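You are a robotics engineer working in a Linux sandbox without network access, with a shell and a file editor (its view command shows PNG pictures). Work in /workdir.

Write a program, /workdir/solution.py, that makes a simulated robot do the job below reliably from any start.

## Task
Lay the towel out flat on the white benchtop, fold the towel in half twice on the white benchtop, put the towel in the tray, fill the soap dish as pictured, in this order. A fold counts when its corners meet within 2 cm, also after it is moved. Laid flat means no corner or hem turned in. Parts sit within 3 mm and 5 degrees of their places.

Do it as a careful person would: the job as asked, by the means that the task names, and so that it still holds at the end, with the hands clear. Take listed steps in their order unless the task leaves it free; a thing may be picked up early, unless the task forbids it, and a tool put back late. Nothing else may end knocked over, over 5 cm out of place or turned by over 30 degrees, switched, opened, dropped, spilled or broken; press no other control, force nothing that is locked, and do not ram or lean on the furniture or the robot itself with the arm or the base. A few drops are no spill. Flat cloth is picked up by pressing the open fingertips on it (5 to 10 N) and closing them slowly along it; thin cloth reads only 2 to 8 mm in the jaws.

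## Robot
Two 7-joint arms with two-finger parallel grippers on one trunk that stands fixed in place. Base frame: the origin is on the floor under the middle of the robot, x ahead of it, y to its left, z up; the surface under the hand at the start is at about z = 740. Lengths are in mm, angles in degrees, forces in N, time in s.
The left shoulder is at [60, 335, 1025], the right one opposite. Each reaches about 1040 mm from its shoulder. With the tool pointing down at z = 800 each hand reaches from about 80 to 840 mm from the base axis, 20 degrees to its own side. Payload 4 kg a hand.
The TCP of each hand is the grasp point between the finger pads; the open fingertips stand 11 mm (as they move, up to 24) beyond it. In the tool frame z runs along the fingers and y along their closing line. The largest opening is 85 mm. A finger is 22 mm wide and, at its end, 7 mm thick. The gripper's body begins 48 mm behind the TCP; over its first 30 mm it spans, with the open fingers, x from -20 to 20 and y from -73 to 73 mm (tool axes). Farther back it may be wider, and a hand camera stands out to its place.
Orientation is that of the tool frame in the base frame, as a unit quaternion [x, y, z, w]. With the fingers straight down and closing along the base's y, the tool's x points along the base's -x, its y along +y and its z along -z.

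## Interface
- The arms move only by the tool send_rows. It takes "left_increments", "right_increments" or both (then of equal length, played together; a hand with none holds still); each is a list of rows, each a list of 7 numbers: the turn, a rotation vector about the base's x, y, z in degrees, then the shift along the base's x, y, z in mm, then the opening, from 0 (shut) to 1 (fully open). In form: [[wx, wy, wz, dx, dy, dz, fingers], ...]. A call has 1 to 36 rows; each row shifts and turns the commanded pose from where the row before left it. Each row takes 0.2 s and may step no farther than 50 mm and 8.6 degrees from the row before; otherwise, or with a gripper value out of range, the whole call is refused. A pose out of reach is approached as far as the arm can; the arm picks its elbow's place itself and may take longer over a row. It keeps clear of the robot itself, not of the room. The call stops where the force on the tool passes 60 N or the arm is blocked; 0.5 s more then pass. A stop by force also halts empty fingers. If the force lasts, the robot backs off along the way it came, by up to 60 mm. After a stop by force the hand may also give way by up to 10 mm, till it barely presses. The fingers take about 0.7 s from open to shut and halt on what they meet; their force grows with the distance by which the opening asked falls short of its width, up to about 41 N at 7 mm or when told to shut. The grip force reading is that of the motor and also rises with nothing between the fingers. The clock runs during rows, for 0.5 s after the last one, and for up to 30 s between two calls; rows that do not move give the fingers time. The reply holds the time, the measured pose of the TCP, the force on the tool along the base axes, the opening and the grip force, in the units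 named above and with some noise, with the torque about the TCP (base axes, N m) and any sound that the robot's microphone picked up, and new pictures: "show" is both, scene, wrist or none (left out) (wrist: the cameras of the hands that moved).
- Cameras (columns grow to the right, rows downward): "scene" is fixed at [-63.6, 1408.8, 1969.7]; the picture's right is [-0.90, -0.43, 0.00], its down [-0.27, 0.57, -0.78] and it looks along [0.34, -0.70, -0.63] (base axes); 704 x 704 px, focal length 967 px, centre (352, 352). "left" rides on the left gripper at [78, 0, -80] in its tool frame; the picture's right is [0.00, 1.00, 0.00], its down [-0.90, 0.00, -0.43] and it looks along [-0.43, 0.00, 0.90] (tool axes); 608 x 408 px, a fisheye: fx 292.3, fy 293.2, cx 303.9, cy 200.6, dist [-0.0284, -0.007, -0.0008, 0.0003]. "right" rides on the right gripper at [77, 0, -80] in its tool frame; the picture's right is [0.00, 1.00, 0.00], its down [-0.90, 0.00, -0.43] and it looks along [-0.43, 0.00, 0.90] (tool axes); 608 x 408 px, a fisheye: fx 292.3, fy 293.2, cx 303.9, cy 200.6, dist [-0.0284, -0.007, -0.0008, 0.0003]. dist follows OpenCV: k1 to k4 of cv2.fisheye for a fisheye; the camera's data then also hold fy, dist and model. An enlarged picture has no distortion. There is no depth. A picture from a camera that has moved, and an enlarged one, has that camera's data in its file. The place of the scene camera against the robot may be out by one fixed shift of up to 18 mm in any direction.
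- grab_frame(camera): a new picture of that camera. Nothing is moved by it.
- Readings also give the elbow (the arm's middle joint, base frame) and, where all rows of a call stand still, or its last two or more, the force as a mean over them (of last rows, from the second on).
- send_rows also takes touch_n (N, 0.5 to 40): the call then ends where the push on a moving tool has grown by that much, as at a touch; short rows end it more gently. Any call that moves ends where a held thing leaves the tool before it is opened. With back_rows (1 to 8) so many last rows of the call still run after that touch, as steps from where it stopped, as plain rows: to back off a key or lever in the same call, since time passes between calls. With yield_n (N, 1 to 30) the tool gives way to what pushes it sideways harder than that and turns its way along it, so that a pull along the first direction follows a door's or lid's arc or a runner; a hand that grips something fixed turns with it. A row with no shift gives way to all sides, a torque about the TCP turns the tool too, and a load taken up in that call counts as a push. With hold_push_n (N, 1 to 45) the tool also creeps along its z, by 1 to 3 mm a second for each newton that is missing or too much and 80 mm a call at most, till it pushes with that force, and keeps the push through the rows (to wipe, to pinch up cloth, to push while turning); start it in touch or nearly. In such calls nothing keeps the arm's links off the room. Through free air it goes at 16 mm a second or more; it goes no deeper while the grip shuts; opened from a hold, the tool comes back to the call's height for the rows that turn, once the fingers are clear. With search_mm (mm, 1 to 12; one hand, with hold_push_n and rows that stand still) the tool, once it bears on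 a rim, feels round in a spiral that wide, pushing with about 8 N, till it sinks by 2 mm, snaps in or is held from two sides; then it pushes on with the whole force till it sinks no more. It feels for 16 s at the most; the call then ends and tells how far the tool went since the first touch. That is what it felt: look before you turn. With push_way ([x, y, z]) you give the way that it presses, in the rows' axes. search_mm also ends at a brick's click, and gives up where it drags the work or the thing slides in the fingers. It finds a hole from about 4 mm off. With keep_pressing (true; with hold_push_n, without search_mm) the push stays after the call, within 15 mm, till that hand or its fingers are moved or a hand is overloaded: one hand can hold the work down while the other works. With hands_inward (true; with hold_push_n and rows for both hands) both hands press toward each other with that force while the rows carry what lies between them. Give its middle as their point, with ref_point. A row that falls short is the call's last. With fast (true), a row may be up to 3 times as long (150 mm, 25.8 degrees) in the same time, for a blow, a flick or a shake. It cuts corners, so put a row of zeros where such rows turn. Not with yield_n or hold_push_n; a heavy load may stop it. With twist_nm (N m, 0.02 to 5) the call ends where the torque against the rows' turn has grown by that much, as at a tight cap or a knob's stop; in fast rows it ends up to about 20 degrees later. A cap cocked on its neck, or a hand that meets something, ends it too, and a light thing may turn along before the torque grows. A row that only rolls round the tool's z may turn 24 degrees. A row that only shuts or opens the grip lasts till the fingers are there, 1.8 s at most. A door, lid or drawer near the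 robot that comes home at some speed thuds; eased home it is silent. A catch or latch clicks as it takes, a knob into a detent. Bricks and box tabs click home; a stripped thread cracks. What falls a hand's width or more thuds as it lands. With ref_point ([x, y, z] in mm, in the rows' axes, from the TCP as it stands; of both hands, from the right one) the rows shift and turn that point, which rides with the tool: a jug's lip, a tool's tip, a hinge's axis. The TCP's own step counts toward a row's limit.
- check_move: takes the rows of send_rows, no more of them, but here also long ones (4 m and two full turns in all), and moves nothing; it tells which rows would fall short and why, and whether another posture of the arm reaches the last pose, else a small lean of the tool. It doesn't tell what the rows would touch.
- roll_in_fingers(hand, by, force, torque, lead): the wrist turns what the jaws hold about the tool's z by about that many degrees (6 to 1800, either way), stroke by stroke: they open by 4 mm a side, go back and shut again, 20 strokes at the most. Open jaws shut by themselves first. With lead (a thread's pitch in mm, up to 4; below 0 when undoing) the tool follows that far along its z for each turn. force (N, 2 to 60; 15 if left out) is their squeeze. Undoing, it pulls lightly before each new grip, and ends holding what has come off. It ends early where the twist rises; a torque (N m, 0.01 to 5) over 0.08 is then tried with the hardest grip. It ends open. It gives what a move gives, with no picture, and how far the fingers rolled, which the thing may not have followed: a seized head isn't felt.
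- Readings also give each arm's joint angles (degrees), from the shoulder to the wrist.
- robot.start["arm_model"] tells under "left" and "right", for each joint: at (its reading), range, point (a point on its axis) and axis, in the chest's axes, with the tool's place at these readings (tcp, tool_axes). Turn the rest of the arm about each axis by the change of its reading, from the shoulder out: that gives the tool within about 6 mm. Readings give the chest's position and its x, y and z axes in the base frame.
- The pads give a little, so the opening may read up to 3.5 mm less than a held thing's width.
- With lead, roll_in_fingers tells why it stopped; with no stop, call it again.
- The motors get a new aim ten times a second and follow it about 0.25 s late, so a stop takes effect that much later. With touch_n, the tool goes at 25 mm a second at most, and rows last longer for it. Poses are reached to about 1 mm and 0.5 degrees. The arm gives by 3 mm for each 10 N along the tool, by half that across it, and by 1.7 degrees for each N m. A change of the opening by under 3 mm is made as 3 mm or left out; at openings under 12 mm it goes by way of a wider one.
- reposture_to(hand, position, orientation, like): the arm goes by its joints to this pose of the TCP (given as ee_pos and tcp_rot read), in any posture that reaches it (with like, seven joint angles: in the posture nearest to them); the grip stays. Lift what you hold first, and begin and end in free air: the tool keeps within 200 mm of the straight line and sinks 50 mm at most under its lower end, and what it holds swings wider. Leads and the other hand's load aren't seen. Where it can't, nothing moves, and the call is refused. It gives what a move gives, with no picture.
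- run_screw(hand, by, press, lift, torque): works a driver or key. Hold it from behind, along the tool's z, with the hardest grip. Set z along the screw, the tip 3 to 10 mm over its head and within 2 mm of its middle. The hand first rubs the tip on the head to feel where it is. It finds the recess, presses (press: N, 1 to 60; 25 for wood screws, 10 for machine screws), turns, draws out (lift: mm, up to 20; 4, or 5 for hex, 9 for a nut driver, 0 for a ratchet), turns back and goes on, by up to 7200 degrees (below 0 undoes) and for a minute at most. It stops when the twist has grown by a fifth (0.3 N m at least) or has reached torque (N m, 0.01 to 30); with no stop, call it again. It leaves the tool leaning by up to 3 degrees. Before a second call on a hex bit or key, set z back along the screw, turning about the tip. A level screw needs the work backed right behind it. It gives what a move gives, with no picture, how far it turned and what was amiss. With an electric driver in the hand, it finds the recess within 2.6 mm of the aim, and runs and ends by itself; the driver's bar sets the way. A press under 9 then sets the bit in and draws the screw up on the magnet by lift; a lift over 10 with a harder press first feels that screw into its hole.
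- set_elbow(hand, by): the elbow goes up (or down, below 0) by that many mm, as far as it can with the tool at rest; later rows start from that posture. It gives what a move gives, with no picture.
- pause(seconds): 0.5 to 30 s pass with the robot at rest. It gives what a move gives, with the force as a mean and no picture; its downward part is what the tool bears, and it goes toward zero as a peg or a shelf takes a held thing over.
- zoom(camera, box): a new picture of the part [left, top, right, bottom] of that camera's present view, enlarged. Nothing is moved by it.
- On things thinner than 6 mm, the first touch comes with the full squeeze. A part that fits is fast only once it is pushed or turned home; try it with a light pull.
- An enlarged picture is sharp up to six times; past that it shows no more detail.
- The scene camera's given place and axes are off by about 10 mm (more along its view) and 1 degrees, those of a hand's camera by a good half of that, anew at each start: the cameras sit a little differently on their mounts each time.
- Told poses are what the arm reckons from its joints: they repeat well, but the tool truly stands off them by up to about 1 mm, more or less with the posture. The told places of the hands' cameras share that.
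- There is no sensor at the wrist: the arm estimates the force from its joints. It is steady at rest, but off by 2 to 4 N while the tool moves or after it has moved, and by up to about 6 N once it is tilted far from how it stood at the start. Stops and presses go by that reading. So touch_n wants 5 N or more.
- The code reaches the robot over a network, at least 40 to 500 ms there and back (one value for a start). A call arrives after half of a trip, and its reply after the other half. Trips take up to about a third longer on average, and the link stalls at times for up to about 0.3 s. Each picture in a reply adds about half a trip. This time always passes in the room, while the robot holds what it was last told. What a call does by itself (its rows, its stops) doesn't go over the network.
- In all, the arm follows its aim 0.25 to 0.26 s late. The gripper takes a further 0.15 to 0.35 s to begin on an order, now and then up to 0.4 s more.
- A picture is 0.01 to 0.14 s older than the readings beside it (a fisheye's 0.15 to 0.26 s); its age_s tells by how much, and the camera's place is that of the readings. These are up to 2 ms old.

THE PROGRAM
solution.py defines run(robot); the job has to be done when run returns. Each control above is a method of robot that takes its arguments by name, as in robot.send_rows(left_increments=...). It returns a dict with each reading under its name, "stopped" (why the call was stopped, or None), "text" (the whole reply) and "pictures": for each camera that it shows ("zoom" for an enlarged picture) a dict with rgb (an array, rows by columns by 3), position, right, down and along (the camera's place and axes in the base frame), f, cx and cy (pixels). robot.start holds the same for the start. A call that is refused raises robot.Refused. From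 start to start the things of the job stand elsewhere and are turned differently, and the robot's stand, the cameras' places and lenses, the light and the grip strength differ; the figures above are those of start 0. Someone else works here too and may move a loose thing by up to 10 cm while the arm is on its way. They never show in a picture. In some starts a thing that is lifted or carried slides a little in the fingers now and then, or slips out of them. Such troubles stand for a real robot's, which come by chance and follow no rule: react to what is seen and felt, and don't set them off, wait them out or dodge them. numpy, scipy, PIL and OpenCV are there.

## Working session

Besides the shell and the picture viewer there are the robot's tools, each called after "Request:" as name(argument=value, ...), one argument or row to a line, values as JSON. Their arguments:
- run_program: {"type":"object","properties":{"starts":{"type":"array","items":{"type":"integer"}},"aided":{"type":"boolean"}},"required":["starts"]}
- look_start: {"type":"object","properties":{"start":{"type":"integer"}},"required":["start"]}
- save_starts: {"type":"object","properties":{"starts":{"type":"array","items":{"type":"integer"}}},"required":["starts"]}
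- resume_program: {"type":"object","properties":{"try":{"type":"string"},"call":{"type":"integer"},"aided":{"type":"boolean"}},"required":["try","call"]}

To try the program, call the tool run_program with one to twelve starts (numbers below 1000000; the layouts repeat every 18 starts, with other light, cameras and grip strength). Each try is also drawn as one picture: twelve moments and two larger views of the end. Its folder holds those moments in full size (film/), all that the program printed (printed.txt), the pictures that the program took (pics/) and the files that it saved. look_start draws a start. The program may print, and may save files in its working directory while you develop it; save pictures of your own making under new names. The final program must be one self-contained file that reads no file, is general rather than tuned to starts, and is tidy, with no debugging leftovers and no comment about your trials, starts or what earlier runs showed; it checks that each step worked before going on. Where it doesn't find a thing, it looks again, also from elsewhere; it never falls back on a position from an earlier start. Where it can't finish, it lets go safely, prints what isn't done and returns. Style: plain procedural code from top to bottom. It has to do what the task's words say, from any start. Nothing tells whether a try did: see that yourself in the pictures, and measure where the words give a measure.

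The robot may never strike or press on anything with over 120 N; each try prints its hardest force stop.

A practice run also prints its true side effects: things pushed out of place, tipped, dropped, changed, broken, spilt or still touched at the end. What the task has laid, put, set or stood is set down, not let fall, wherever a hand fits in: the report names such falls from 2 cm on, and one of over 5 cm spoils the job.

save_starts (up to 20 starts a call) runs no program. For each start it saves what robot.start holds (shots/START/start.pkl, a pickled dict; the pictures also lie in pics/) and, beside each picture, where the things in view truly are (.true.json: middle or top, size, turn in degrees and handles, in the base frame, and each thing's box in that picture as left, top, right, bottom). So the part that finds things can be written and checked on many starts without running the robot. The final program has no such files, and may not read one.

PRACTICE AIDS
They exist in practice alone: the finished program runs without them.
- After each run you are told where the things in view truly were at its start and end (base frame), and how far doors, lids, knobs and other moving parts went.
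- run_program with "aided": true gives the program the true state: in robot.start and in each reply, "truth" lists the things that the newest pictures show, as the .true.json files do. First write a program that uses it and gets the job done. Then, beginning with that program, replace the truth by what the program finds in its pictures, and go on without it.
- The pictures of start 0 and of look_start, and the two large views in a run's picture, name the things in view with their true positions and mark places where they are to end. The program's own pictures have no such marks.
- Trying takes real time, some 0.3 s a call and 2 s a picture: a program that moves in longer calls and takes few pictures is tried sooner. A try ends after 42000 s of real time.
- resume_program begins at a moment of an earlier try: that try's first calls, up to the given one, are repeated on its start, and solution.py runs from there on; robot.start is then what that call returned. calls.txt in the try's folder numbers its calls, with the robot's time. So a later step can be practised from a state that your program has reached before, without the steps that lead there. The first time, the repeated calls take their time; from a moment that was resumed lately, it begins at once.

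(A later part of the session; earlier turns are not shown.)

```bash
cd /workdir; wc -l src/*; cat src/e_run.py
```

```text
  352 src/a_vision.py
  282 src/b_motion.py
  248 src/c_parts.py
  600 src/d_towel.py
   47 src/e_run.py
 1529 total


# ---------------------------------------------------------------- the job

def get_ready():
    take_posture('left', parked('left'))
    take_posture('right', (vec(450, -200, 400), 180, vec(-13, 0), 85, False))
    survey()
    find_parts()
    calibrate()
    survey()
    S['left end'] = float(tray_outline()[:, 1].min())
    find_parts()
    S['dish home'] = S['parts']['dish']


def stand_clear():
    """Set down whatever is still held and take the hands away."""
    try:
        if S['held']:
            empty_hand()
        if any(holds_cloth(hand) for hand in HANDS):
            put_towel_down()
        travel({hand: parked(hand) for hand in HANDS})
    except (Mishap, S['robot'].Refused) as trouble:
        print('The hands could not be taken clear:', trouble)


def run(robot):
    S.clear()
    S.update({'robot': robot, 'reply': robot.start, 'asked': {hand: 85.0 for hand in HANDS},
              'mount': {hand: np.zeros(6) for hand in HANDS}, 'white': {hand: np.zeros(2) for hand in HANDS},
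              'edge': 1000.0, 'parts': {}, 'fitted': [], 'held': None, 'towel at': 'bench',
              'drawn': -1, 'let go': vec(0, 0), 'loose': vec(1, -1)})
    to_do = ['towel', *FILLING]
    try:
        get_ready()
        make_room()
        put_towel_away()
        to_do.remove('towel')
        put_dish_back()
        for name in FILLING:
            fit_part(name)
            to_do.remove(name)
    except (GiveUp, Mishap, robot.Refused) as trouble:
        print(f"Stopped: {trouble}. Not in place: {', '.join(to_do)}.")
    stand_clear()
```

```bash
cd /workdir; cat src/d_towel.py
```

```text
# ---------------------------------------------------------------- the towel

def work_middle():
    return vec(S['edge'] + 170, S['left end'] - 255)


def see_towel(place=None, hand='right'):
    """The towel's outline, its tips and its bounding rectangle."""
    clear_view(hand)
    place = work_middle() if place is None else place
    low, high = vec(S['edge'] - 40, place[1] - 440), vec(S['edge'] + 520, place[1] + 520)
    for height in (320, 450):
        pictures = look_down(place, height, hand)
        whole, near = (plan_view(picture, low, high, 4, 1.0) for picture in pictures)
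        view = np.where(np.isnan(near), whole, near)
        outline = biggest_outline(cloth_mask(cv2.GaussianBlur(view, (0, 0), 1.0)), low, 1.0)
        if outline is not None and cv2.contourArea(outline) > 8000:
            edges = np.hypot(*slopes(view, 1.2))
            S['towel'], S['picture'], S['view'] = outline, pictures[0], (view, low)
            return dict(fit_rectangle(outline), outline=outline, corners=find_corners(outline, edges[..., 2], low),
                        edges=edges.max(-1), light=np.nan_to_num(view[..., 2]), low=low)
    raise GiveUp('the towel is not to be seen')


def holds_cloth(hand):
    return S['asked'][hand] == 0 and width_of(hand) > 0.9


def check_holds(hands):
    for hand in hands:
        if not holds_cloth(hand):
            raise Mishap(f'the {hand} hand does not hold the towel')


def pinch(spots, height, leans=None):
    """Press open fingertips on the cloth and close them. A spot is (place, yaw, opening, slide while closing)."""
    other = {hand: next((spots[h][0] for h in spots if h != hand), None) for hand in spots}
    level = leans is None
    leans = leans or {hand: lean_at(hand, spots[hand][0], other[hand]) for hand in spots}
    goals = {hand: (vec(*place, height), yaw, leans[hand], width, level)
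             for hand, (place, yaw, width, _) in spots.items()}
    apart = {hand: (tip + vec(0, 70 * SIDE[hand] * (len(spots) - 1), 60), *rest) for hand, (tip, *rest) in goals.items()}
    if len(spots) == 2 and length(other['left'] - other['right']) < 170:
        travel(apart, clear=90)
        move({hand: [(*hand_pose(hand, *goal), None)] for hand, goal in goals.items()}, step=30)
    else:
        travel(goals, clear=90)
    for hand in spots:
        for _ in range(3):
            shift([hand], vec(0, 0, -4 - tip_of(hand)[2]), step=5, touch_n=6)
            if tip_of(hand)[2] < 22:
                break
    shut = {hand: [(pose(hand)[0] + vec(*spots[hand][3], 0), None, 0)] for hand in spots}
    if move(shut, rows=7, rest=2, hold_push_n=12, push_way=DOWN):
        grip(spots, 0, rows=2, rest=2)
    check_holds(spots)


def corner_spot(hand, corner, way, later_turn=0.0, deeper=0.0):
    """How to pinch a corner with the fingers closing along the hem that runs the given way."""
    hem = max(corner['legs'], key=lambda leg: leg @ way)
    inward = across(hem) * np.sign(across(hem) @ corner['inward'])
    width = PINCH + deeper
    place = corner['point'] + hem * (6 + width / 2) + inward * (INSET + deeper / 2)
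    return place, yaw_to_close(hand, place, hem, later_turn), width, hem * (width / 2 - 3)


def carry(stations, step=45.0, **options):
    """Take held cloth through stations, each a dict of hand: (tip, yaw)."""
    paths = {hand: [] for hand in stations[0]}
    for station in stations:
        for hand, (tip, yaw) in station.items():
            other = next((station[h][0] for h in station if h != hand), None)
            paths[hand].append((*hand_pose(hand, tip, yaw, lean_at(hand, tip, other)), None))
    stopped = move(paths, step, **options)
    check_holds(paths)
    return stopped


def release(hands, outward=0):
    """Open and rise. With outward, the hands part as they open, which smooths out what they had gathered."""
    slide = PINCH / 2 * outward
    move({hand: [(pose(hand)[0] + [0, SIDE[hand] * slide, 0], None, PINCH + 4)] for hand in hands},
         rows=5, rest=1)
    shift(hands, vec(0, 0, 50), step=20)


def clear_view(looking):
    """The hand that is not looking goes out of the way, unless it holds the towel."""
    for hand in HANDS:
        if hand != looking and not holds_cloth(hand) and length(tip_of(hand) - parked(hand)[0]) > 50:
            travel({hand: parked(hand)})


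def laying_curve(hang, drag, last):
    """The path that keeps hanging cloth taut as it lands: how far the grip is from its goal, and how high."""
    curve = [(hang + drag, hang + 5)]
    for share in (0.03, 0.1, 0.2, 0.35, 0.5, 0.7):
        pull, hanging = 0.8 * share * hang, (1 - share) * hang
        ahead = share * hang + pull * np.arcsinh(hanging / pull)
        height = np.hypot(hanging, pull) - pull
        curve.append((hang - ahead + drag * height / hang, max(height, last + 8)))
    return curve + [(0, last)]


def draw_flat(holds, way, hang, drag, last=7.0):
    """Lower hanging cloth while drawing it along way. A hold is a hand's last place and its yaw."""
    def station(back, height):
        return {hand: (vec(*(place - way * back), height), yaw) for hand, (place, yaw) in holds.items()}

    carry([station(hang + drag + 15, hang + 55), station(hang + drag + 15, hang + 30)], 35)
    carry([station(*point) for point in laying_curve(hang, drag, last)], 30)


def farthest_tip(towel, place):
    return max(towel['corners'], key=lambda corner: length(corner['point'] - place) + 25 * corner['sure'])


def draw_out(corner, deeper):
    """Hang the towel from the left hand and draw it out, so that its lowest corner lies bare. The hand holds on."""
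    travel({'right': parked('right')})
    sideways = across(corner['point'] - SHOULDER['left'][:2])
    hem = max(corner['legs'], key=lambda leg: abs(leg @ sideways))
    pinch({'left': corner_spot('left', corner, hem, deeper=deeper)}, 65)
    start, yaw, middle = tip_of('left'), yaw_of('left'), work_middle()
    carry([{'left': (start + [0, 0, 60], yaw)}, {'left': (vec(*(start[:2] + middle) / 2, 260), yaw)},
           {'left': (vec(*middle, 500), 150)}])
    draw_flat({'left': (vec(middle[0], S['left end'] + 130), 150)}, vec(0, 1), DIAGONAL - 30, 85, last=42)


def lay_by_two(hang, way, widest, top):
    """Hang the towel from both hands, pull it taut between them, and draw it out along way."""
    left, right = tip_of('left')[:2], tip_of('right')[:2]
    start, bearing = (left + right) / 2, heading(left - right)
    turn = wrap(90 - bearing)
    yaws = {hand: yaw_of(hand) for hand in HANDS}
    slack = min(length(left - right), widest - 40) - 15

    def holds(middle, share, apart):
        return {hand: (middle + SIDE[hand] * apart / 2 * along(bearing + turn * share), yaws[hand] + turn * share)
                for hand in HANDS}

    def station(middle, height, share):
        return {hand: (vec(*place, height), yaw) for hand, (place, yaw) in holds(middle, share, slack).items()}

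    carry([station(start, 60, 0), station((start + work_middle()) / 2, top / 2, 0)]
          + [station(work_middle(), top, share) for share in np.linspace(0, 1, 2 + int(abs(turn) / 30))])
    taut = shift(['right'], vec(0, slack - widest, 0), step=5, touch_n=6)
    span = length(tip_of('left') - tip_of('right')) - (14 if taut else 0)
    end = vec(S['edge'] + (300 if way[0] > 0 else 317 - hang), work_middle()[1])
    draw_flat(holds(end, 1, span), way, hang, 100 if way[0] > 0 else 35)
    return span


def spread(corners, places):
    """Pinch these ends of a long hem (the left hand may hold its end already) and lay the towel out from it."""
    hem = unit(places['left'] - places['right'])
    turn = wrap(90 - heading(hem))
    surest = max(corners.values(), key=lambda corner: corner['sure'])
    way = vec(np.sign(across(hem) @ surest['inward']), 0)
    top = SHORT + 40 if len(corners) == 2 and min(c['sure'] for c in corners.values()) > 0.3 else 440
    pinch({hand: corner_spot(hand, corner, -SIDE[hand] * hem, turn) for hand, corner in corners.items()}, 25)
    lay_by_two(SHORT - INSET, way, LONG - 45, top)
    S['drawn'], S['let go'] = way[0], tip_of('left')[:2]
    release(HANDS, 1)


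def untangle(towel, misses):
    """Find a corner, then the one opposite, then one next to them, and lay the towel out by a long hem."""
    tips = [corner for corner in towel['corners'] if within_grasp(corner)]
    near = [corner for corner in tips if length(corner['point'] - SHOULDER['left'][:2]) < 830] or tips
    tail = max(near, key=lambda corner: corner['sure'] + 0.0005 * corner['point'][1]
               - 0.4 * (length(corner['point'] - S['let go']) < 80))
    deeper = min(8 * misses, 24)
    if is_stack(towel):
        tail = max(tips, key=lambda corner: corner['point'] @ S['loose'])
        deeper = max(deeper, 16)
    for _ in range(3):
        if holds_cloth('left'):
            release(['left'])
        draw_out(tail, deeper)
        held, deeper = tip_of('left')[:2], min(8 * misses, 24)
        tail = farthest_tip(see_towel(), held)
        if not within_grasp(tail):
            draw_back()
            return
        if length(tail['point'] - held) > 385:
            break
    pinch({'right': corner_spot('right', tail, unit(held - tail['point']))}, 25)
    lay_by_two(240, vec(-1, 0), DIAGONAL - 48, 380)
    held, other = tip_of('left')[:2], tip_of('right')[:2]
    release(['right'])
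    towel = see_towel()
    tips = [corner for corner in towel['corners'] if corner['sure'] > 0.25 and corner['point'][0] > held[0] + 110]

    def hem_end(corner):
        return max((held, other), key=lambda end: length(end - corner['point']))

    apex = max(tips, key=lambda c: edge_share(towel, c['point'], hem_end(c)) + 0.2 * c['sure'], default=None)
    if apex and hem_end(apex) is held:
        spread({'right': apex}, {'left': held, 'right': apex['point']})
        return
    S['let go'] = held
    release(['left'])
    if apex:
        tail = min(towel['corners'], key=lambda corner: length(corner['point'] - other + (0, 30)) - 130 * corner['sure'])
        spread({'left': apex, 'right': tail}, {'left': apex['point'], 'right': tail['point']})


def four_corners(towel):
    """The tips nearest to the corners of the bounding rectangle, in turn round it, starting along a long side."""
    u, v = towel['way'] * towel['size'][1] / 2, across(towel['way']) * towel['size'][0] / 2
    return [min(towel['corners'], key=lambda corner: length(corner['point'] - towel['middle'] - place))
            for place in (u + v, v - u, -u - v, u - v)]


def is_flat(towel):
    corners = four_corners(towel)
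    sides = [length(a['point'] - b['point']) for a, b in zip(corners, corners[1:] + corners[:1])]
    return (cv2.contourArea(towel['outline']) > 0.935 * SHORT * LONG and all(c['square'] for c in corners)
            and all(0.92 * full < side < full + 8 for side, full in zip(sides, (LONG, SHORT) * 2)))


def within_grasp(corner):
    """Whether a corner lies on the bare bench, with room for the fingers beside the tray."""
    return (S['edge'] + 2 < corner['point'][0] < S['edge'] + 370
            and depth_in(tray_outline(), corner['point'] + 30 * corner['inward']) < -45)


def best_hem(towel):
    """The two bare corners that most surely end a long hem, by hand, or None. Not the hem held last, if it can be helped."""
    corners = [corner for corner in towel['corners'] if within_grasp(corner)]
    hems = []
    for a in corners:
        for b in corners:
            hem = a['point'] - b['point']
            straight = min(max(leg @ unit(hem) * sign for leg in c['legs']) for c, sign in ((a, -1), (b, 1)))
            if hem[1] > 0 and straight > 0.93 and LONG - 45 < length(hem) < LONG + 6:
                fresh = (a['inward'][0] + b['inward'][0]) * S['drawn'] > 0
                bare = min(edge_share(towel, a['point'], b['point']), edge_share(towel, b['point'], a['point']))
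                hems.append((min(a['sure'], b['sure']) * bare ** 3 * (2.5 if fresh else 1), {'left': a, 'right': b}))
    merit, hem = max(hems, key=lambda hem: hem[0], default=(0, None))
    return hem if merit > 0.2 and cv2.contourArea(towel['outline']) > 0.65 * SHORT * LONG else None


def draw_back():
    """Lift what the left hand holds clear of the tray, lay it down in the working place and let go."""
    place, yaw = tip_of('left')[:2], yaw_of('left')
    travel({'right': parked('right')})
    carry([{'left': (vec(*place, 240), yaw)}, {'left': (vec(*(work_middle() + (0, 100)), 400), 180)}], 30)
    draw_flat({'left': (work_middle() - (0, 80), 180)}, vec(0, -1), 300, 0, last=25)
    S['let go'] = tip_of('left')[:2]
    release(['left'])


def fetch_towel(towel):
    """Take the towel by its middle, well away from the tray's walls, to the working place."""
    def room(point):
        return min(depth_in(towel['outline'], point), abs(depth_in(tray_outline(), point)) - 25, point[0] - S['edge'] - 20)

    place = max((towel['middle'] + (dx, dy) for dx in range(-150, 151, 10) for dy in range(-150, 151, 10)), key=room)
    travel({'right': parked('right')})
    pinch({'left': (place, 180, 60, vec(0, 0))}, 65)
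    draw_back()


def put_towel_down():
    """After a mishap: whichever hands still hold the towel lay it on the bench and let go."""
    holding = [hand for hand in ('right', 'left') if holds_cloth(hand)]
    for hand in ('right', 'left'):
        if hand not in holding:
            grip([hand], 50, rows=2)
            unwind(hand)
    if holding:
        middle = np.mean([tip_of(hand) for hand in holding], axis=0)
        if middle[2] > 30 or middle[1] > S['left end']:
            shift(holding, vec(0, 0, max(0, 120 - middle[2])), step=30, touch_n=25)
            shift(holding, vec(*(work_middle() - middle[:2]), 0), step=30, touch_n=25)
            shift(holding, vec(0, 0, 30 - min(tip_of(hand)[2] for hand in holding)), step=30, touch_n=25)
        with suppress(Mishap):
            release(holding)
    for hand in holding:
        unwind(hand)


# ---------------------------------------------------------------- folding

def drop_hem(hands, way, opening):
    """Let a pinched hem unroll along way: the hind fingers stay where they are while the jaws open."""
    move({hand: [(pose(hand)[0] + vec(*way * (opening - width_of(hand)) / 2, 3), None, opening)] for hand in hands},
         rows=6, rest=1)
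    shift(hands, vec(*way * 6, 55), step=12)


def turn_over(starts, goals, way, yaws, depth, leans=None):
    """Pinch a hem so deep with both hands, and turn it over along way until the hands are at their goals.

    The hind fingers scoop the hem from the bench. With leans it is a double one, which the left hand takes at the crease.
    """
    scoop = {'left': 0 if leans else 7, 'right': 7}
    widths = {hand: depth - 4 + scoop[hand] for hand in HANDS}
    pinch({hand: (starts[hand] + way * (depth - width / 2), yaws[hand], width, way * (width / 2 - 4))
           for hand, width in widths.items()}, 20, leans and {hand: leans[hand] - way * scoop[hand] for hand in HANDS})
    starts = {hand: tip_of(hand)[:2] for hand in HANDS}
    top = 0.45 * length(goals['left'] - starts['left']) + 10

    def station(hand, share, height):
        lean = leans[hand] + way * LEAD[hand] * share if leans else vec(0, 0)
        place = starts[hand] + (goals[hand] - starts[hand]) * share
        return (*hand_pose(hand, vec(*place, height), yaws[hand], lean, level=not leans), None)

    for arc, step in ((((0.04, 40), (0.25, 0.8 * top), (0.5, top)), 25), (((0.75, 0.7 * top), (0.95, 38), (1, 18)), 20)):
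        move({hand: [station(hand, *point) for point in arc] for hand in HANDS}, step)
        check_holds(HANDS)


def lies_square(towel):
    """Whether the flat towel lies with its long hems along the bench's front, and with room round them."""
    depths = [corner['point'][0] - S['edge'] for corner in four_corners(towel)]
    return abs(towel['way'][0]) < 0.26 and 0 < min(depths) and max(depths) < 350


def fold_lengthwise(towel):
    """Turn the near hem over onto the far one."""
    corners = sorted((corner['point'] for corner in four_corners(towel)), key=lambda point: point[0])
    near, far = (sorted(pair, key=lambda point: point[1]) for pair in (corners[:2], corners[2:]))
    hem, far_hem = unit(near[1] - near[0]), unit(far[1] - far[0])
    way = -across(far_hem)
    half, far_half = length(near[1] - near[0]) / 2 - 18, max(length(far[1] - far[0]), LONG - 8) / 2 - 24.5
    starts = {hand: np.mean(near, 0) + hem * SIDE[hand] * half for hand in HANDS}
    goals = {hand: np.mean(far, 0) + far_hem * (SIDE[hand] * far_half - SHEAR) - way * SHORT_OF['first'][hand]
             for hand in HANDS}
    turn_over(starts, goals, way, {hand: yaw_to_close(hand, starts[hand], way) for hand in HANDS}, 28)
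    grip(HANDS, 34, rows=5, rest=1)
    move({hand: [(pose(hand)[0] - pose(hand)[1].apply([0, 0, 60]), None, None)] for hand in HANDS}, 12)
    move({hand: [(pose(hand)[0] + vec(-40, 40 * SIDE[hand], 50), None, None)] for hand in HANDS})


def folding_room(middle, leans):
    """By how much both arms, leaning so, reach a strip that lies here, and the left wrist clears the right shoulder."""
    margins = []
    for hand in HANDS:
        for y, lead in ((175, 0), (-190, LEAD[hand])):
            fingers = Rotation.from_rotvec([lead, leans[hand], 0], degrees=True).apply(DOWN)
            position = vec(*(middle + (-53 * SIDE[hand], y)), BENCH + 10) - 25 * fingers
            margins.append(reach_margin(hand, position, fingers))
            if hand == 'left':
                margins.append(length((position - 310 * fingers - SHOULDER['right'])[:2]) - 215)
    return min(margins)


def folding_leans(middle):
    """How far each wrist leans away from the robot for the second fold. They lean apart to make room for each other."""
    choices = [{'right': far, 'left': far - apart} for apart in (34, 26) for far in (6, 10, 3, 0, -3, 14, 18)]
    return max(choices, key=lambda leans: min(folding_room(middle, leans), 12))


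def folding_place():
    """Where the strip is to lie: near the front edge and the tray, as far as both arms have room there."""
    def merit(place):
        leans = folding_leans(place)
        return min(folding_room(place, leans), 12) - abs(leans['right'] - 6) / 4 - abs(leans['left'] + 28) / 4

    return max((vec(S['edge'] + 92 + dx, S['left end'] - 220 - dy) for dy in range(0, 100, 10) for dx in range(0, 79, 13)),
               key=merit)


def press_on(spots):
    """Set open fingertips on the folded towel. A spot is (place, yaw, opening)."""
    travel({hand: (vec(*place, 40), yaw, lean_at(hand, place), width, True)
            for hand, (place, yaw, width) in spots.items()}, clear=75)
    for hand in spots:
        if not shift([hand], vec(0, 0, -44), step=5, touch_n=6):
            raise Mishap(f'the {hand} hand feels nothing under it')


def slide_towel(places, goals, way, turn=0.0):
    """Press on the towel at places, with the fingers open along way, and slide it over the bench."""
    press_on({hand: (place, yaw_to_close(hand, place, way), 70) for hand, place in places.items()})
    spin = Rotation.from_euler('z', turn, degrees=True)
    move({hand: [(pose(hand)[0] + vec(*(goals[hand] - places[hand]), 0), spin * pose(hand)[1], None)] for hand in places},
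         step=12, hold_push_n=5, push_way=DOWN)
    with suppress(Mishap):  # Cloth that bulged between the fingers may stop the call as it falls back.
        shift(places, vec(0, 0, 80), step=20)


def slide_strip(towel):
    way = towel['way'] * np.sign(towel['way'][1])
    slide_towel({hand: towel['middle'] + SIDE[hand] * way * 140 for hand in HANDS},
                {hand: folding_place() + (0, SIDE[hand] * 140) for hand in HANDS}, way, 90 - heading(way))


def line_end(towel, start, way):
    """Where a line from a point on the towel leaves its outline."""
    points = start + np.arange(0, 420.0)[:, None] * way
    return ([start] + [p for p in points if cv2.pointPolygonTest(towel['outline'], tuple(map(float, p)), False) > 0])[-1]


def fold_across(towel):
    """Turn the strip's left end over onto its right end. The right hand is at the loose hems, the left at the crease."""
    way = -towel['way'] * np.sign(towel['way'][1])

    def end(hand, lengthwise):
        outward = -SIDE[hand] * across(way)
        return line_end(towel, line_end(towel, towel['middle'] + lengthwise * 165, outward) - outward * 22, lengthwise)

    leans = folding_leans(towel['middle'])
    S['loose'] = unit(way + across(way))
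    turn_over({hand: end(hand, -way) for hand in HANDS},
              {hand: end(hand, way) - way * SHORT_OF['second'][hand] for hand in HANDS}, way,
              {hand: 270 + heading(way) for hand in HANDS}, 48, {hand: across(way) * leans[hand] for hand in HANDS})
    drop_hem(HANDS, way, 52)
    move({hand: [(pose(hand)[0] + vec(*(-60 * way - 20 * SIDE[hand] * across(way)), 30), None, None)] for hand in HANDS})


# ---------------------------------------------------------------- the tray

def loading_place():
    """Where the twice folded towel is to lie for the left hand to take it."""
    return vec(S['edge'] + 100, S['left end'] - 130)


def corner_toward(towel, way):
    """The corner of the folded towel that lies this way from its middle, and the ways of its long and short side there."""
    u, v = (side * np.sign(side @ way) for side in (towel['way'], across(towel['way'])))
    return towel['middle'] + u * towel['size'][1] / 2 + v * towel['size'][0] / 2, u, v


def corners_meet(towel, way, within=MEET, aside=MEET):
    """Whether the layers at one corner are seen to end within so far of each other, and so far crosswise."""
    corner, u, v = corner_toward(towel, way)
    ends = layer_ends(towel, corner, u, v)
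    return max(length(a - b) for a in ends for b in ends) < within and np.ptp(ends @ v) < aside


def ends_meet(towel):
    """Look straight down on each end of the strip: whether the two corners there meet."""
    return all(corners_meet(see_towel(corner_toward(towel, way)[0]), way, within, STAGGER)
               for way, within in ((vec(1, 1), MEET), (vec(1, -1), STAGGER + 2)))


def tray_in_picture():
    return find_tray(S['picture'], S['tray'][0] - 300, S['tray'][0] + 300) or S['tray']


def see_tray():
    """Look at the tray, and at the towel in or beside it."""
    towel = see_towel(S['tray'][0] - (60, 180))
    S['tray'] = tray_in_picture()
    return towel


def see_work():
    """Look at the towel. The working place lies beside the tray: where that has been moved, room is made anew."""
    towel = see_tray() if S['towel at'] == 'tray' else see_towel()
    if length(tray_in_picture()[0] - S['tray'][0]) > 25:
        see_tray()
    if abs(tray_outline()[:, 1].min() - S['left end']) > 20:
        S['left end'] = float(tray_outline()[:, 1].min())
        find_parts()
        make_room()
    S['towel at'] = 'bench'
    return towel


def scoop_stack(hind, outward, yaw, lean):
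    """One finger holds the folded towel down at hind; the other slides over the bench and curls up all four hems."""
    def station(width):
        slant = min(20, np.degrees(np.arcsin(13 / (width + 7))))
        turn = hand_pose('left', vec(*hind, 0), yaw, lean + outward * slant)[1]
        axes = turn.as_matrix()
        drop = (width / 2 + 7) * abs(axes[2, 1]) + 11 * abs(axes[2, 0])
        return vec(*(hind + outward * width / 2), BENCH + drop) - axes[:, 2] * finger_reach(width), turn

    travel({'right': parked('right')})
    travel({'left': (vec(*(hind + outward * 34), 50), yaw, lean + outward * 10, 68, False)}, clear=75)
    position, turn = station(68)
    move({'left': [(position + [0, 0, 22], turn, None)]}, 15)
    shift(['left'], vec(0, 0, -27), step=5, touch_n=6)
    sunk = vec(0, 0, pose('left')[0][2] - position[2])
    path = [(place + sunk, turn, width) for width in np.linspace(68, 0, 15)[1:] for place, turn in [station(max(width, 14))]]
    if move({'left': path}, rest=2, hold_push_n=12, push_way=DOWN):
        grip(['left'], 0, rows=3, rest=2)
    check_holds(['left'])


def layer_left_behind(corner, lengthwise, crosswise):
    """Whether cloth still lies where the lifted corner lay."""
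    picture = photo(None, 'left')
    learn_white(picture, corner + 70 * lengthwise - 45, corner + 70 * lengthwise + 45)
    patch = [[vec(*(corner - a * lengthwise - b * crosswise), BENCH + 3) for a in range(10, 36)] for b in range(10, 40)]
    return cloth_mask(sample(picture, patch)).mean() > 0.3


def put_in_tray(towel):
    """Take the towel by the middle of its open hems and draw it into the tray. Tells whether it was taken there."""
    corner, way, crosswise = corner_toward(towel, S['loose'])
    see_tray()
    middle, bearing = S['tray']
    turn = wrap(bearing - heading(way))
    hind = corner - 64 * way - 68 * crosswise
    yaw = yaw_to_close('left', hind, way, turn)
    scoop_stack(hind, way, yaw, -crosswise * np.interp(length(hind - SHOULDER['left'][:2]), (570, 660), (0, 18)))
    place = tip_of('left')[:2]

    def station(place, height, share=0.0):
        return (*hand_pose('left', vec(*place, height), yaw + turn * share, -8 * share * along(bearing)), None)

    move({'left': [station(place, 30), station(place - way * 35, 90)]}, 15)
    if layer_left_behind(corner, way, crosswise):
        move({'left': [station(place - way * 5, 50), station(place + way * 10, 24)]}, 15)
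        drop_hem(['left'], way, 72)
        return False
    S['towel at'] = 'tray'
    u, v = (along(heading(side) + turn) for side in (way, crosswise))
    end = middle + 35 * u + 10 * v
    start = end - u * 150
    move({'left': [station(place - way * 80, 150), station(place - way * 100, 225),
                   station((place - way * 100 + start) / 2, 230, 0.5), station(start, 225, 1)]}, 25)
    check_holds(['left'])
    move({'left': [station(end - u * back, height + 12, 1) for back, height in laying_curve(142, 8, 19)]}, 20)
    check_holds(['left'])
    drop_hem(['left'], u, 72)
    S['loose'] = unit(u + v)
    return True


def is_neat(towel, shortest, longest, stagger):
    """Whether the towel is a well filled rectangle with sides between these, with no hem further inside than stagger."""
    return (np.all(shortest < towel['size']) and np.all(towel['size'] < longest) and hem_depth(towel) < stagger
            and cv2.contourArea(towel['outline']) > 0.8 * np.prod(towel['size']))


def is_strip(towel):
    return is_neat(towel, (144, 385), (174, 420), 31)


def is_stack(towel):
    return is_neat(towel, (140, 170), (182, 226), 34)


def clear_of_tray(towel):
    tray = tray_outline()
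    return max(depth_in(tray, point) for point in towel['outline'][::10]) < 0


def lies_folded_in_tray(within):
    towel = see_towel(S['tray'][0] + 60 * S['loose'], 'left')
    middle, bearing = tray_in_picture()
    reach = np.abs((towel['outline'] - middle) @ np.c_[along(bearing), across(along(bearing))]).max(0)
    return np.all(reach < (138, 113)) and is_stack(towel) and corners_meet(towel, S['loose'], within)


def put_towel_away():
    """Look at the towel and do the step that it is ready for. A step that went wrong leads back to laying it flat."""
    folds, misses = 0, 0
    spare = 3.0  # Lower layers may lie hidden, so what is seen must at first be better than asked.
    for _ in range(ROUNDS):
        try:
            if misses:
                put_towel_down()
            towel = see_work()
            if folds == 2 and is_stack(towel):
                towel = see_towel(corner_toward(towel, S['loose'])[0])
                if not corners_meet(towel, S['loose']):
                    folds = 0
            if not any(within_grasp(corner) for corner in towel['corners']):
                folds = 0
                fetch_towel(towel)
            elif folds == 2 and is_stack(towel) and clear_of_tray(towel):
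                if length(towel['middle'] - loading_place()) > 45:
                    slide_towel({'right': towel['middle']}, {'right': loading_place()}, towel['way'])
                elif put_in_tray(towel) and lies_folded_in_tray(MEET - spare):
                    return
                else:
                    folds, spare = 0, spare / 2
            elif folds >= 1 and is_strip(towel):
                if abs(towel['way'][0]) > 0.15 or length(towel['middle'] - folding_place()) > 25:
                    slide_strip(towel)
                elif ends_meet(towel):
                    folds = 2
                    fold_across(towel)
                else:
                    folds = 0
            elif is_flat(towel) and lies_square(towel):
                folds = 1
                fold_lengthwise(towel)
            else:
                folds = 0
                hem = best_hem(towel)
                if hem:
                    spread(hem, {hand: corner['point'] for hand, corner in hem.items()})
                else:
                    untangle(towel, misses)
            misses = 0
        except Mishap:
            misses += 1
    raise GiveUp('the towel is not folded and in the tray')
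```

```bash
cd /workdir; cat src/b_motion.py
```

```text
# ---------------------------------------------------------------- moving

def pose(hand):
    return vec(*S['reply'][hand + '_ee_pos']), Rotation.from_quat(S['reply'][hand + '_tcp_rot'])


def width_of(hand):
    return S['reply'][hand + '_width']


def finger_reach(width):
    """How far the fingertips stand beyond the TCP at this opening."""
    return np.sqrt(57.15 ** 2 - (width / 2 - 5.2) ** 2) - 32.5


def tip_of(hand):
    """Place of the fingertips, with their height over the bench."""
    position, turn = pose(hand)
    return position + turn.apply([0, 0, finger_reach(width_of(hand))]) - [0, 0, BENCH]


def middle_yaw(hand, place):
    """The yaw in the middle of the last joint's range. The fingers close along yaw + 90."""
    return heading(np.asarray(place)[:2] - SHOULDER[hand][:2]) - 10 * SIDE[hand] + 180


def yaw_of(hand):
    position, turn = pose(hand)
    middle = middle_yaw(hand, position)
    return middle + wrap(heading(turn.apply([0, 1, 0])) - 90 - middle)


def yaw_to_close(hand, place, way, later_turn=0.0):
    """Of the two yaws that close the fingers along a way, the one that leaves room for a later turn."""
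    middle = middle_yaw(hand, place) - later_turn / 2
    return middle + wrap(heading(way) - 90 - middle, 180)


def reach_margin(hand, position, fingers):
    """By how much the wrist is neither too near the shoulder nor too far from it."""
    arm = length(position - 310 * fingers - SHOULDER[hand])
    return min(arm - 256, 715 - arm)


def within_reach(hand, position, fingers):
    """Whether the arm, elbow up, reaches this TCP position with the fingers pointing this way."""
    if reach_margin(hand, position, fingers) < 0:
        return False
    arm = position - 310 * fingers - SHOULDER[hand]
    bend = np.arccos(np.clip((length(arm) ** 2 + 314 ** 2 - 420 ** 2) / (2 * 314 * length(arm)), -1, 1))
    rise = np.arcsin(unit(arm)[2]) - bend
    return vec(*(unit(arm[:2]) * np.cos(rise)), np.sin(rise)) @ fingers > np.cos(np.radians(111))


def hand_pose(hand, tip, yaw, lean=(0.0, 0.0), width=0.0, level=False):
    """TCP pose that puts the lowest fingertip at tip, with the wrist leaning the way of lean by its length.

    The wrist leans further toward the shoulder, or away from it, where the arm would not reach.
    With level, it leans only so that both fingertips stay equally high.
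    """
    tip = vec(*tip) + [0, 0, BENCH]
    middle = middle_yaw(hand, tip)
    yaw = np.clip(yaw, middle - 145, middle + 145)
    homeward, extra = unit((SHOULDER[hand] - tip)[:2]), 0
    for _ in range(76):
        tilt = homeward * extra + lean
        if level:
            tilt = along(yaw) * (tilt @ along(yaw))
        turn = (Rotation.from_rotvec([-tilt[1], tilt[0], 0], degrees=True)
                * Rotation.from_euler('yz', [180, yaw], degrees=True))
        axes = turn.as_matrix()
        position = tip - axes[:, 2] * finger_reach(width) + [0, 0, 11 * abs(axes[2, 0]) + 7 * abs(axes[2, 1])]
        if within_reach(hand, position, axes[:, 2]):
            break
        extra += 1 if length(position - 310 * axes[:, 2] - SHOULDER[hand]) > 256 else -1
    return position, turn


def lean_at(hand, place, other=None):
    """Leans that keep the hand off what stands at the back of the bench, and off the other hand."""
    back = np.interp(place[0] - S['edge'], (210, 300), (0, 20))
    aside = 0 if other is None else np.interp(abs(other[1] - place[1]), (60, 260), (27, 0))
    return vec(-back, SIDE[hand] * aside)


def move(paths, step=45.0, rows=1, rest=0, **options):
    """Drive each hand through its list of (position, turn, opening); None keeps what was."""
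    now = {hand: (*pose(hand), S['asked'][hand]) for hand in paths}
    plan = {hand: [] for hand in paths}
    for goals in zip(*paths.values()):
        legs = {}
        for hand, goal in zip(paths, goals):
            old = now[hand]
            new = now[hand] = tuple(o if g is None else g for g, o in zip(goal, old))
            legs[hand] = ((new[1] * old[1].inv()).as_rotvec(degrees=True), new[0] - old[0], old[2], new[2])
        count = max(rows, *(int(np.ceil(max(length(w) / 8.3, length(d) / step))) for w, d, _, _ in legs.values()))
        for hand, (w, d, first, last) in legs.items():
            plan[hand] += [[*w / count, *d / count, (first + (last - first) * (i + 1) / count) / 85]
                           for i in range(count)]
    for hand in paths:
        S['asked'][hand] = now[hand][2]
        plan[hand] = np.array(plan[hand] + [[0] * 6 + [now[hand][2] / 85]] * rest, float).tolist()
    for first in range(0, len(plan[hand]), 36):
        S['reply'] = S['robot'].send_rows(**{h + '_increments': plan[h][first:first + 36] for h in paths}, **options)
        if S['reply']['stopped']:
            break
    if options:
        return bool(S['reply']['stopped'])
    for hand in paths:
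        if length(pose(hand)[0] - now[hand][0]) > 20:
            raise Mishap(f"the {hand} hand did not get there: {S['reply']['stopped'] or 'out of reach'}")
    return False


def shift(hands, by, **options):
    return move({hand: [(pose(hand)[0] + by, None, None)] for hand in hands}, **options)


def grip(hands, width, **options):
    return move({hand: [(None, None, width)] for hand in hands}, **options)


def fly(goals, clear=110.0):
    """Take hands over everything on the bench to their goals (tip, yaw, lean, width, level)."""
    paths = {}
    for hand, (tip, yaw, lean, width, level) in goals.items():
        start, first_yaw = tip_of(hand), yaw_of(hand)
        up = vec(*start[:2], max(start[2], clear))
        over = vec(*tip[:2], max(tip[2], clear))
        halfway = (up + over) / 2
        paths[hand] = [(pose(hand)[0] + up - start, None, None),
                       (*hand_pose(hand, halfway, (first_yaw + yaw) / 2, lean_at(hand, halfway)), width),
                       (*hand_pose(hand, over, yaw, lean, width, level), width),
                       (*hand_pose(hand, tip, yaw, lean, width, level), width)]
    move(paths)


def parked(hand):
    return vec(330, 580 * SIDE[hand], 340), 180, vec(0, 0), 85, False


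def posture_for(hand, position, turn):
    """Joint angles for a pose with the elbow up and the last joint near the middle of its range."""
    model = S['robot'].start['arm_model'][hand]
    bearing = heading(position - SHOULDER[hand])
    joints = vec(-SIDE[hand] * bearing, 40, -20, 70, 10, 70, SIDE[hand] * bearing)
    for _ in range(60):
        spin, offset, axes, points = np.eye(3), vec(*S['robot'].start['chest position']), [], []
        for axis, point, angle in zip(model['axis'], model['point'], joints - model['at']):
            axes.append(spin @ axis)
            points.append(spin @ point + offset)
            own = Rotation.from_rotvec(unit(axis) * angle, degrees=True).as_matrix()
            spin, offset = spin @ own, offset + spin @ (point - own @ point)
        tcp = spin @ model['tcp'] + offset
        twist = turn * Rotation.from_matrix(spin @ np.array(model['tool_axes']).T).inv()
        jacobian = np.array([np.r_[np.cross(a, tcp - p), 300 * a] for a, p in zip(axes, points)]).T
        jacobian[:, 2] = 0
        change = np.degrees(np.linalg.solve(jacobian.T @ jacobian + 100 * np.eye(7),
                                            jacobian.T @ np.r_[position - tcp, 300 * twist.as_rotvec()]))
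        joints += change / max(1, np.abs(change).max() / 15)
    return joints


def take_posture(hand, goal):
    position, turn = hand_pose(hand, *goal)
    try:
        S['reply'] = S['robot'].reposture_to(hand=hand, position=position.tolist(), orientation=turn.as_quat().tolist(),
                                             like=posture_for(hand, position, turn).tolist())
    except S['robot'].Refused:
        fly({hand: goal})


def unwind(hand):
    """Park an empty hand and bring its arm back to the usual posture."""
    try:
        fly({hand: parked(hand)})
    except Mishap:
        shift([hand], vec(0, 100 * SIDE[hand], max(0, 120 - tip_of(hand)[2])), touch_n=25)
    if tip_of(hand)[2] > 100:
        take_posture(hand, parked(hand))


def travel(goals, clear=110.0):
    """Fly empty hands to their goals. An arm that has wound itself up is first unwound."""
    for hand in goals:
        joints = np.abs(S['reply'][hand + '_joint angles'])
        if joints[0] > 125 or joints[2] > 70 or joints[4] > 100:
            unwind(hand)
    fly(goals, clear)


# ---------------------------------------------------------------- looking

def photo(box=None, hand='right'):
    """A picture from a hand's camera: the whole view, or a box of it enlarged."""
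    if box is None:
        picture = S['robot'].grab_frame(camera=hand)['pictures'][hand]
    else:
        picture = S['robot'].zoom(camera=hand, box=[int(v) for v in box])['pictures']['zoom']
    return dict(picture, position=vec(*picture['position']), tool=pose(hand)[1], hand=hand)


def close_up(whole, place, height, radius):
    """An enlarged picture of what lies round a place."""
    point = vec(*place, BENCH + height)
    half = int(np.clip(radius * whole['f'] / length(point - whole['position']), 36, 150))
    middle = np.clip(project(whole, point), half, np.array(whole['rgb'].shape[1::-1]) - half).astype(int)
    return photo(np.r_[middle - half, middle + half])


def look_down(place, height, hand='right'):
    """Hold a camera high over a place; gives the whole view and its middle enlarged."""
    travel({hand: (vec(place[0] - 50, place[1], height), 180, vec(-13, 0), 85, False)})
    return photo(None, hand), photo([152, 0, 456, 304], hand)


def survey():
    """Find the bench's front and right edges, the towel and the tray."""
    for x, y in ((490, -80), (430, -40), (540, -130)):
        travel({'right': (vec(x, y, 480), 180, vec(-18, 0), 85, False)})
        picture, low = photo(), vec(150, -700)
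        learn_white(picture, (450, -400), (750, 400))
        view = plan_view(picture, low, (950, 700), 0, 2.0)
        towel = biggest_outline(cloth_mask(view), low, 2.0)
        if towel is None:
            continue
        row, column = ((towel.min(0) - low) / 2).astype(int)
        front = first_line(view[:, 150:550], row, 0.72)
        right = front and first_line(view[front + 10:front + 160].swapaxes(0, 1).copy(), column - 80, 0.95)
        tray = right and find_tray(picture, (low[0] + 2 * front, towel[:, 1].mean()), (1000, 700))
        if tray:
            S['edge'], S['right end'] = low + (2 * front, 2 * right)
            S['tray'], S['towel'] = tray, towel
            return
    raise GiveUp('the bench, the towel and the tray were not all found')


def find_parts():
    """Where the soap dish's loose parts lie, seen from high up. Those not seen are looked for from elsewhere."""
    low, high = vec(S['edge'] + 20, S['right end'] + 20), vec(S['edge'] + 520, S['right end'] + 640)
    wanted, found = [name for name in PARTS if name not in S['fitted']], {}

    def search(picture, names):
        places, total = dict(found), 0.0
        for name in names:
            place, fit = spot_part(picture, name, low, high, 1.0, taken=places.values())
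            if fit > 0.45:
                places[name], total = place, total + fit
        return total, places

    for dx, dy in ((200, 250), (150, 150), (260, 380), (330, 200)):
        picture = look_down((S['edge'] + dx, S['right end'] + dy), 400)[1]
        for names in (('soap', 'grid', 'loofah'), ('dish', 'lid')):
            names = [name for name in names if name in wanted and name not in found]
            found = max((search(picture, order) for order in (names, names[::-1])), key=lambda result: result[0])[1]
        if len(found) == len(wanted):
            S['parts'] = found
            return
    raise GiveUp('not found: ' + ', '.join(name for name in wanted if name not in found))


def calibrate():
    """Work out how the right camera sits on its hand, by looking at the soap from five sides."""
    for _ in range(3):
        soap, pictures = S['parts']['soap'], []
        x = min(soap[0] - 50, S['edge'] + 150)
        for tip, yaw, lean in (((x, soap[1] + 230, 340), 180, -13), ((x, soap[1] - 200, 340), 180, -13),
                               ((*soap, 120), 270, 0), ((*soap, 120), 180, 0), ((*soap, 120), 90, 0)):
            travel({'right': (vec(*tip), yaw, vec(lean, 0), 85, False)})
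            pictures.append(close_up(photo(), soap, 8, 70))
        for _ in range(2):
            places = [spot_part(picture, 'soap', soap - 30, soap + 30, 0.7)[0] for picture in pictures]
            sights = [(picture, project(picture, vec(*fit_rim(picture, 'soap', place)[0], BENCH + 8)))
                      for picture, place in zip(pictures, places)]
            S['mount']['right'], miss = fit_mount(sights, soap)
        if miss < 0.8:
            return
        S['mount']['right'] = np.zeros(6)
        find_parts()
    raise GiveUp('the camera could not be calibrated')
```

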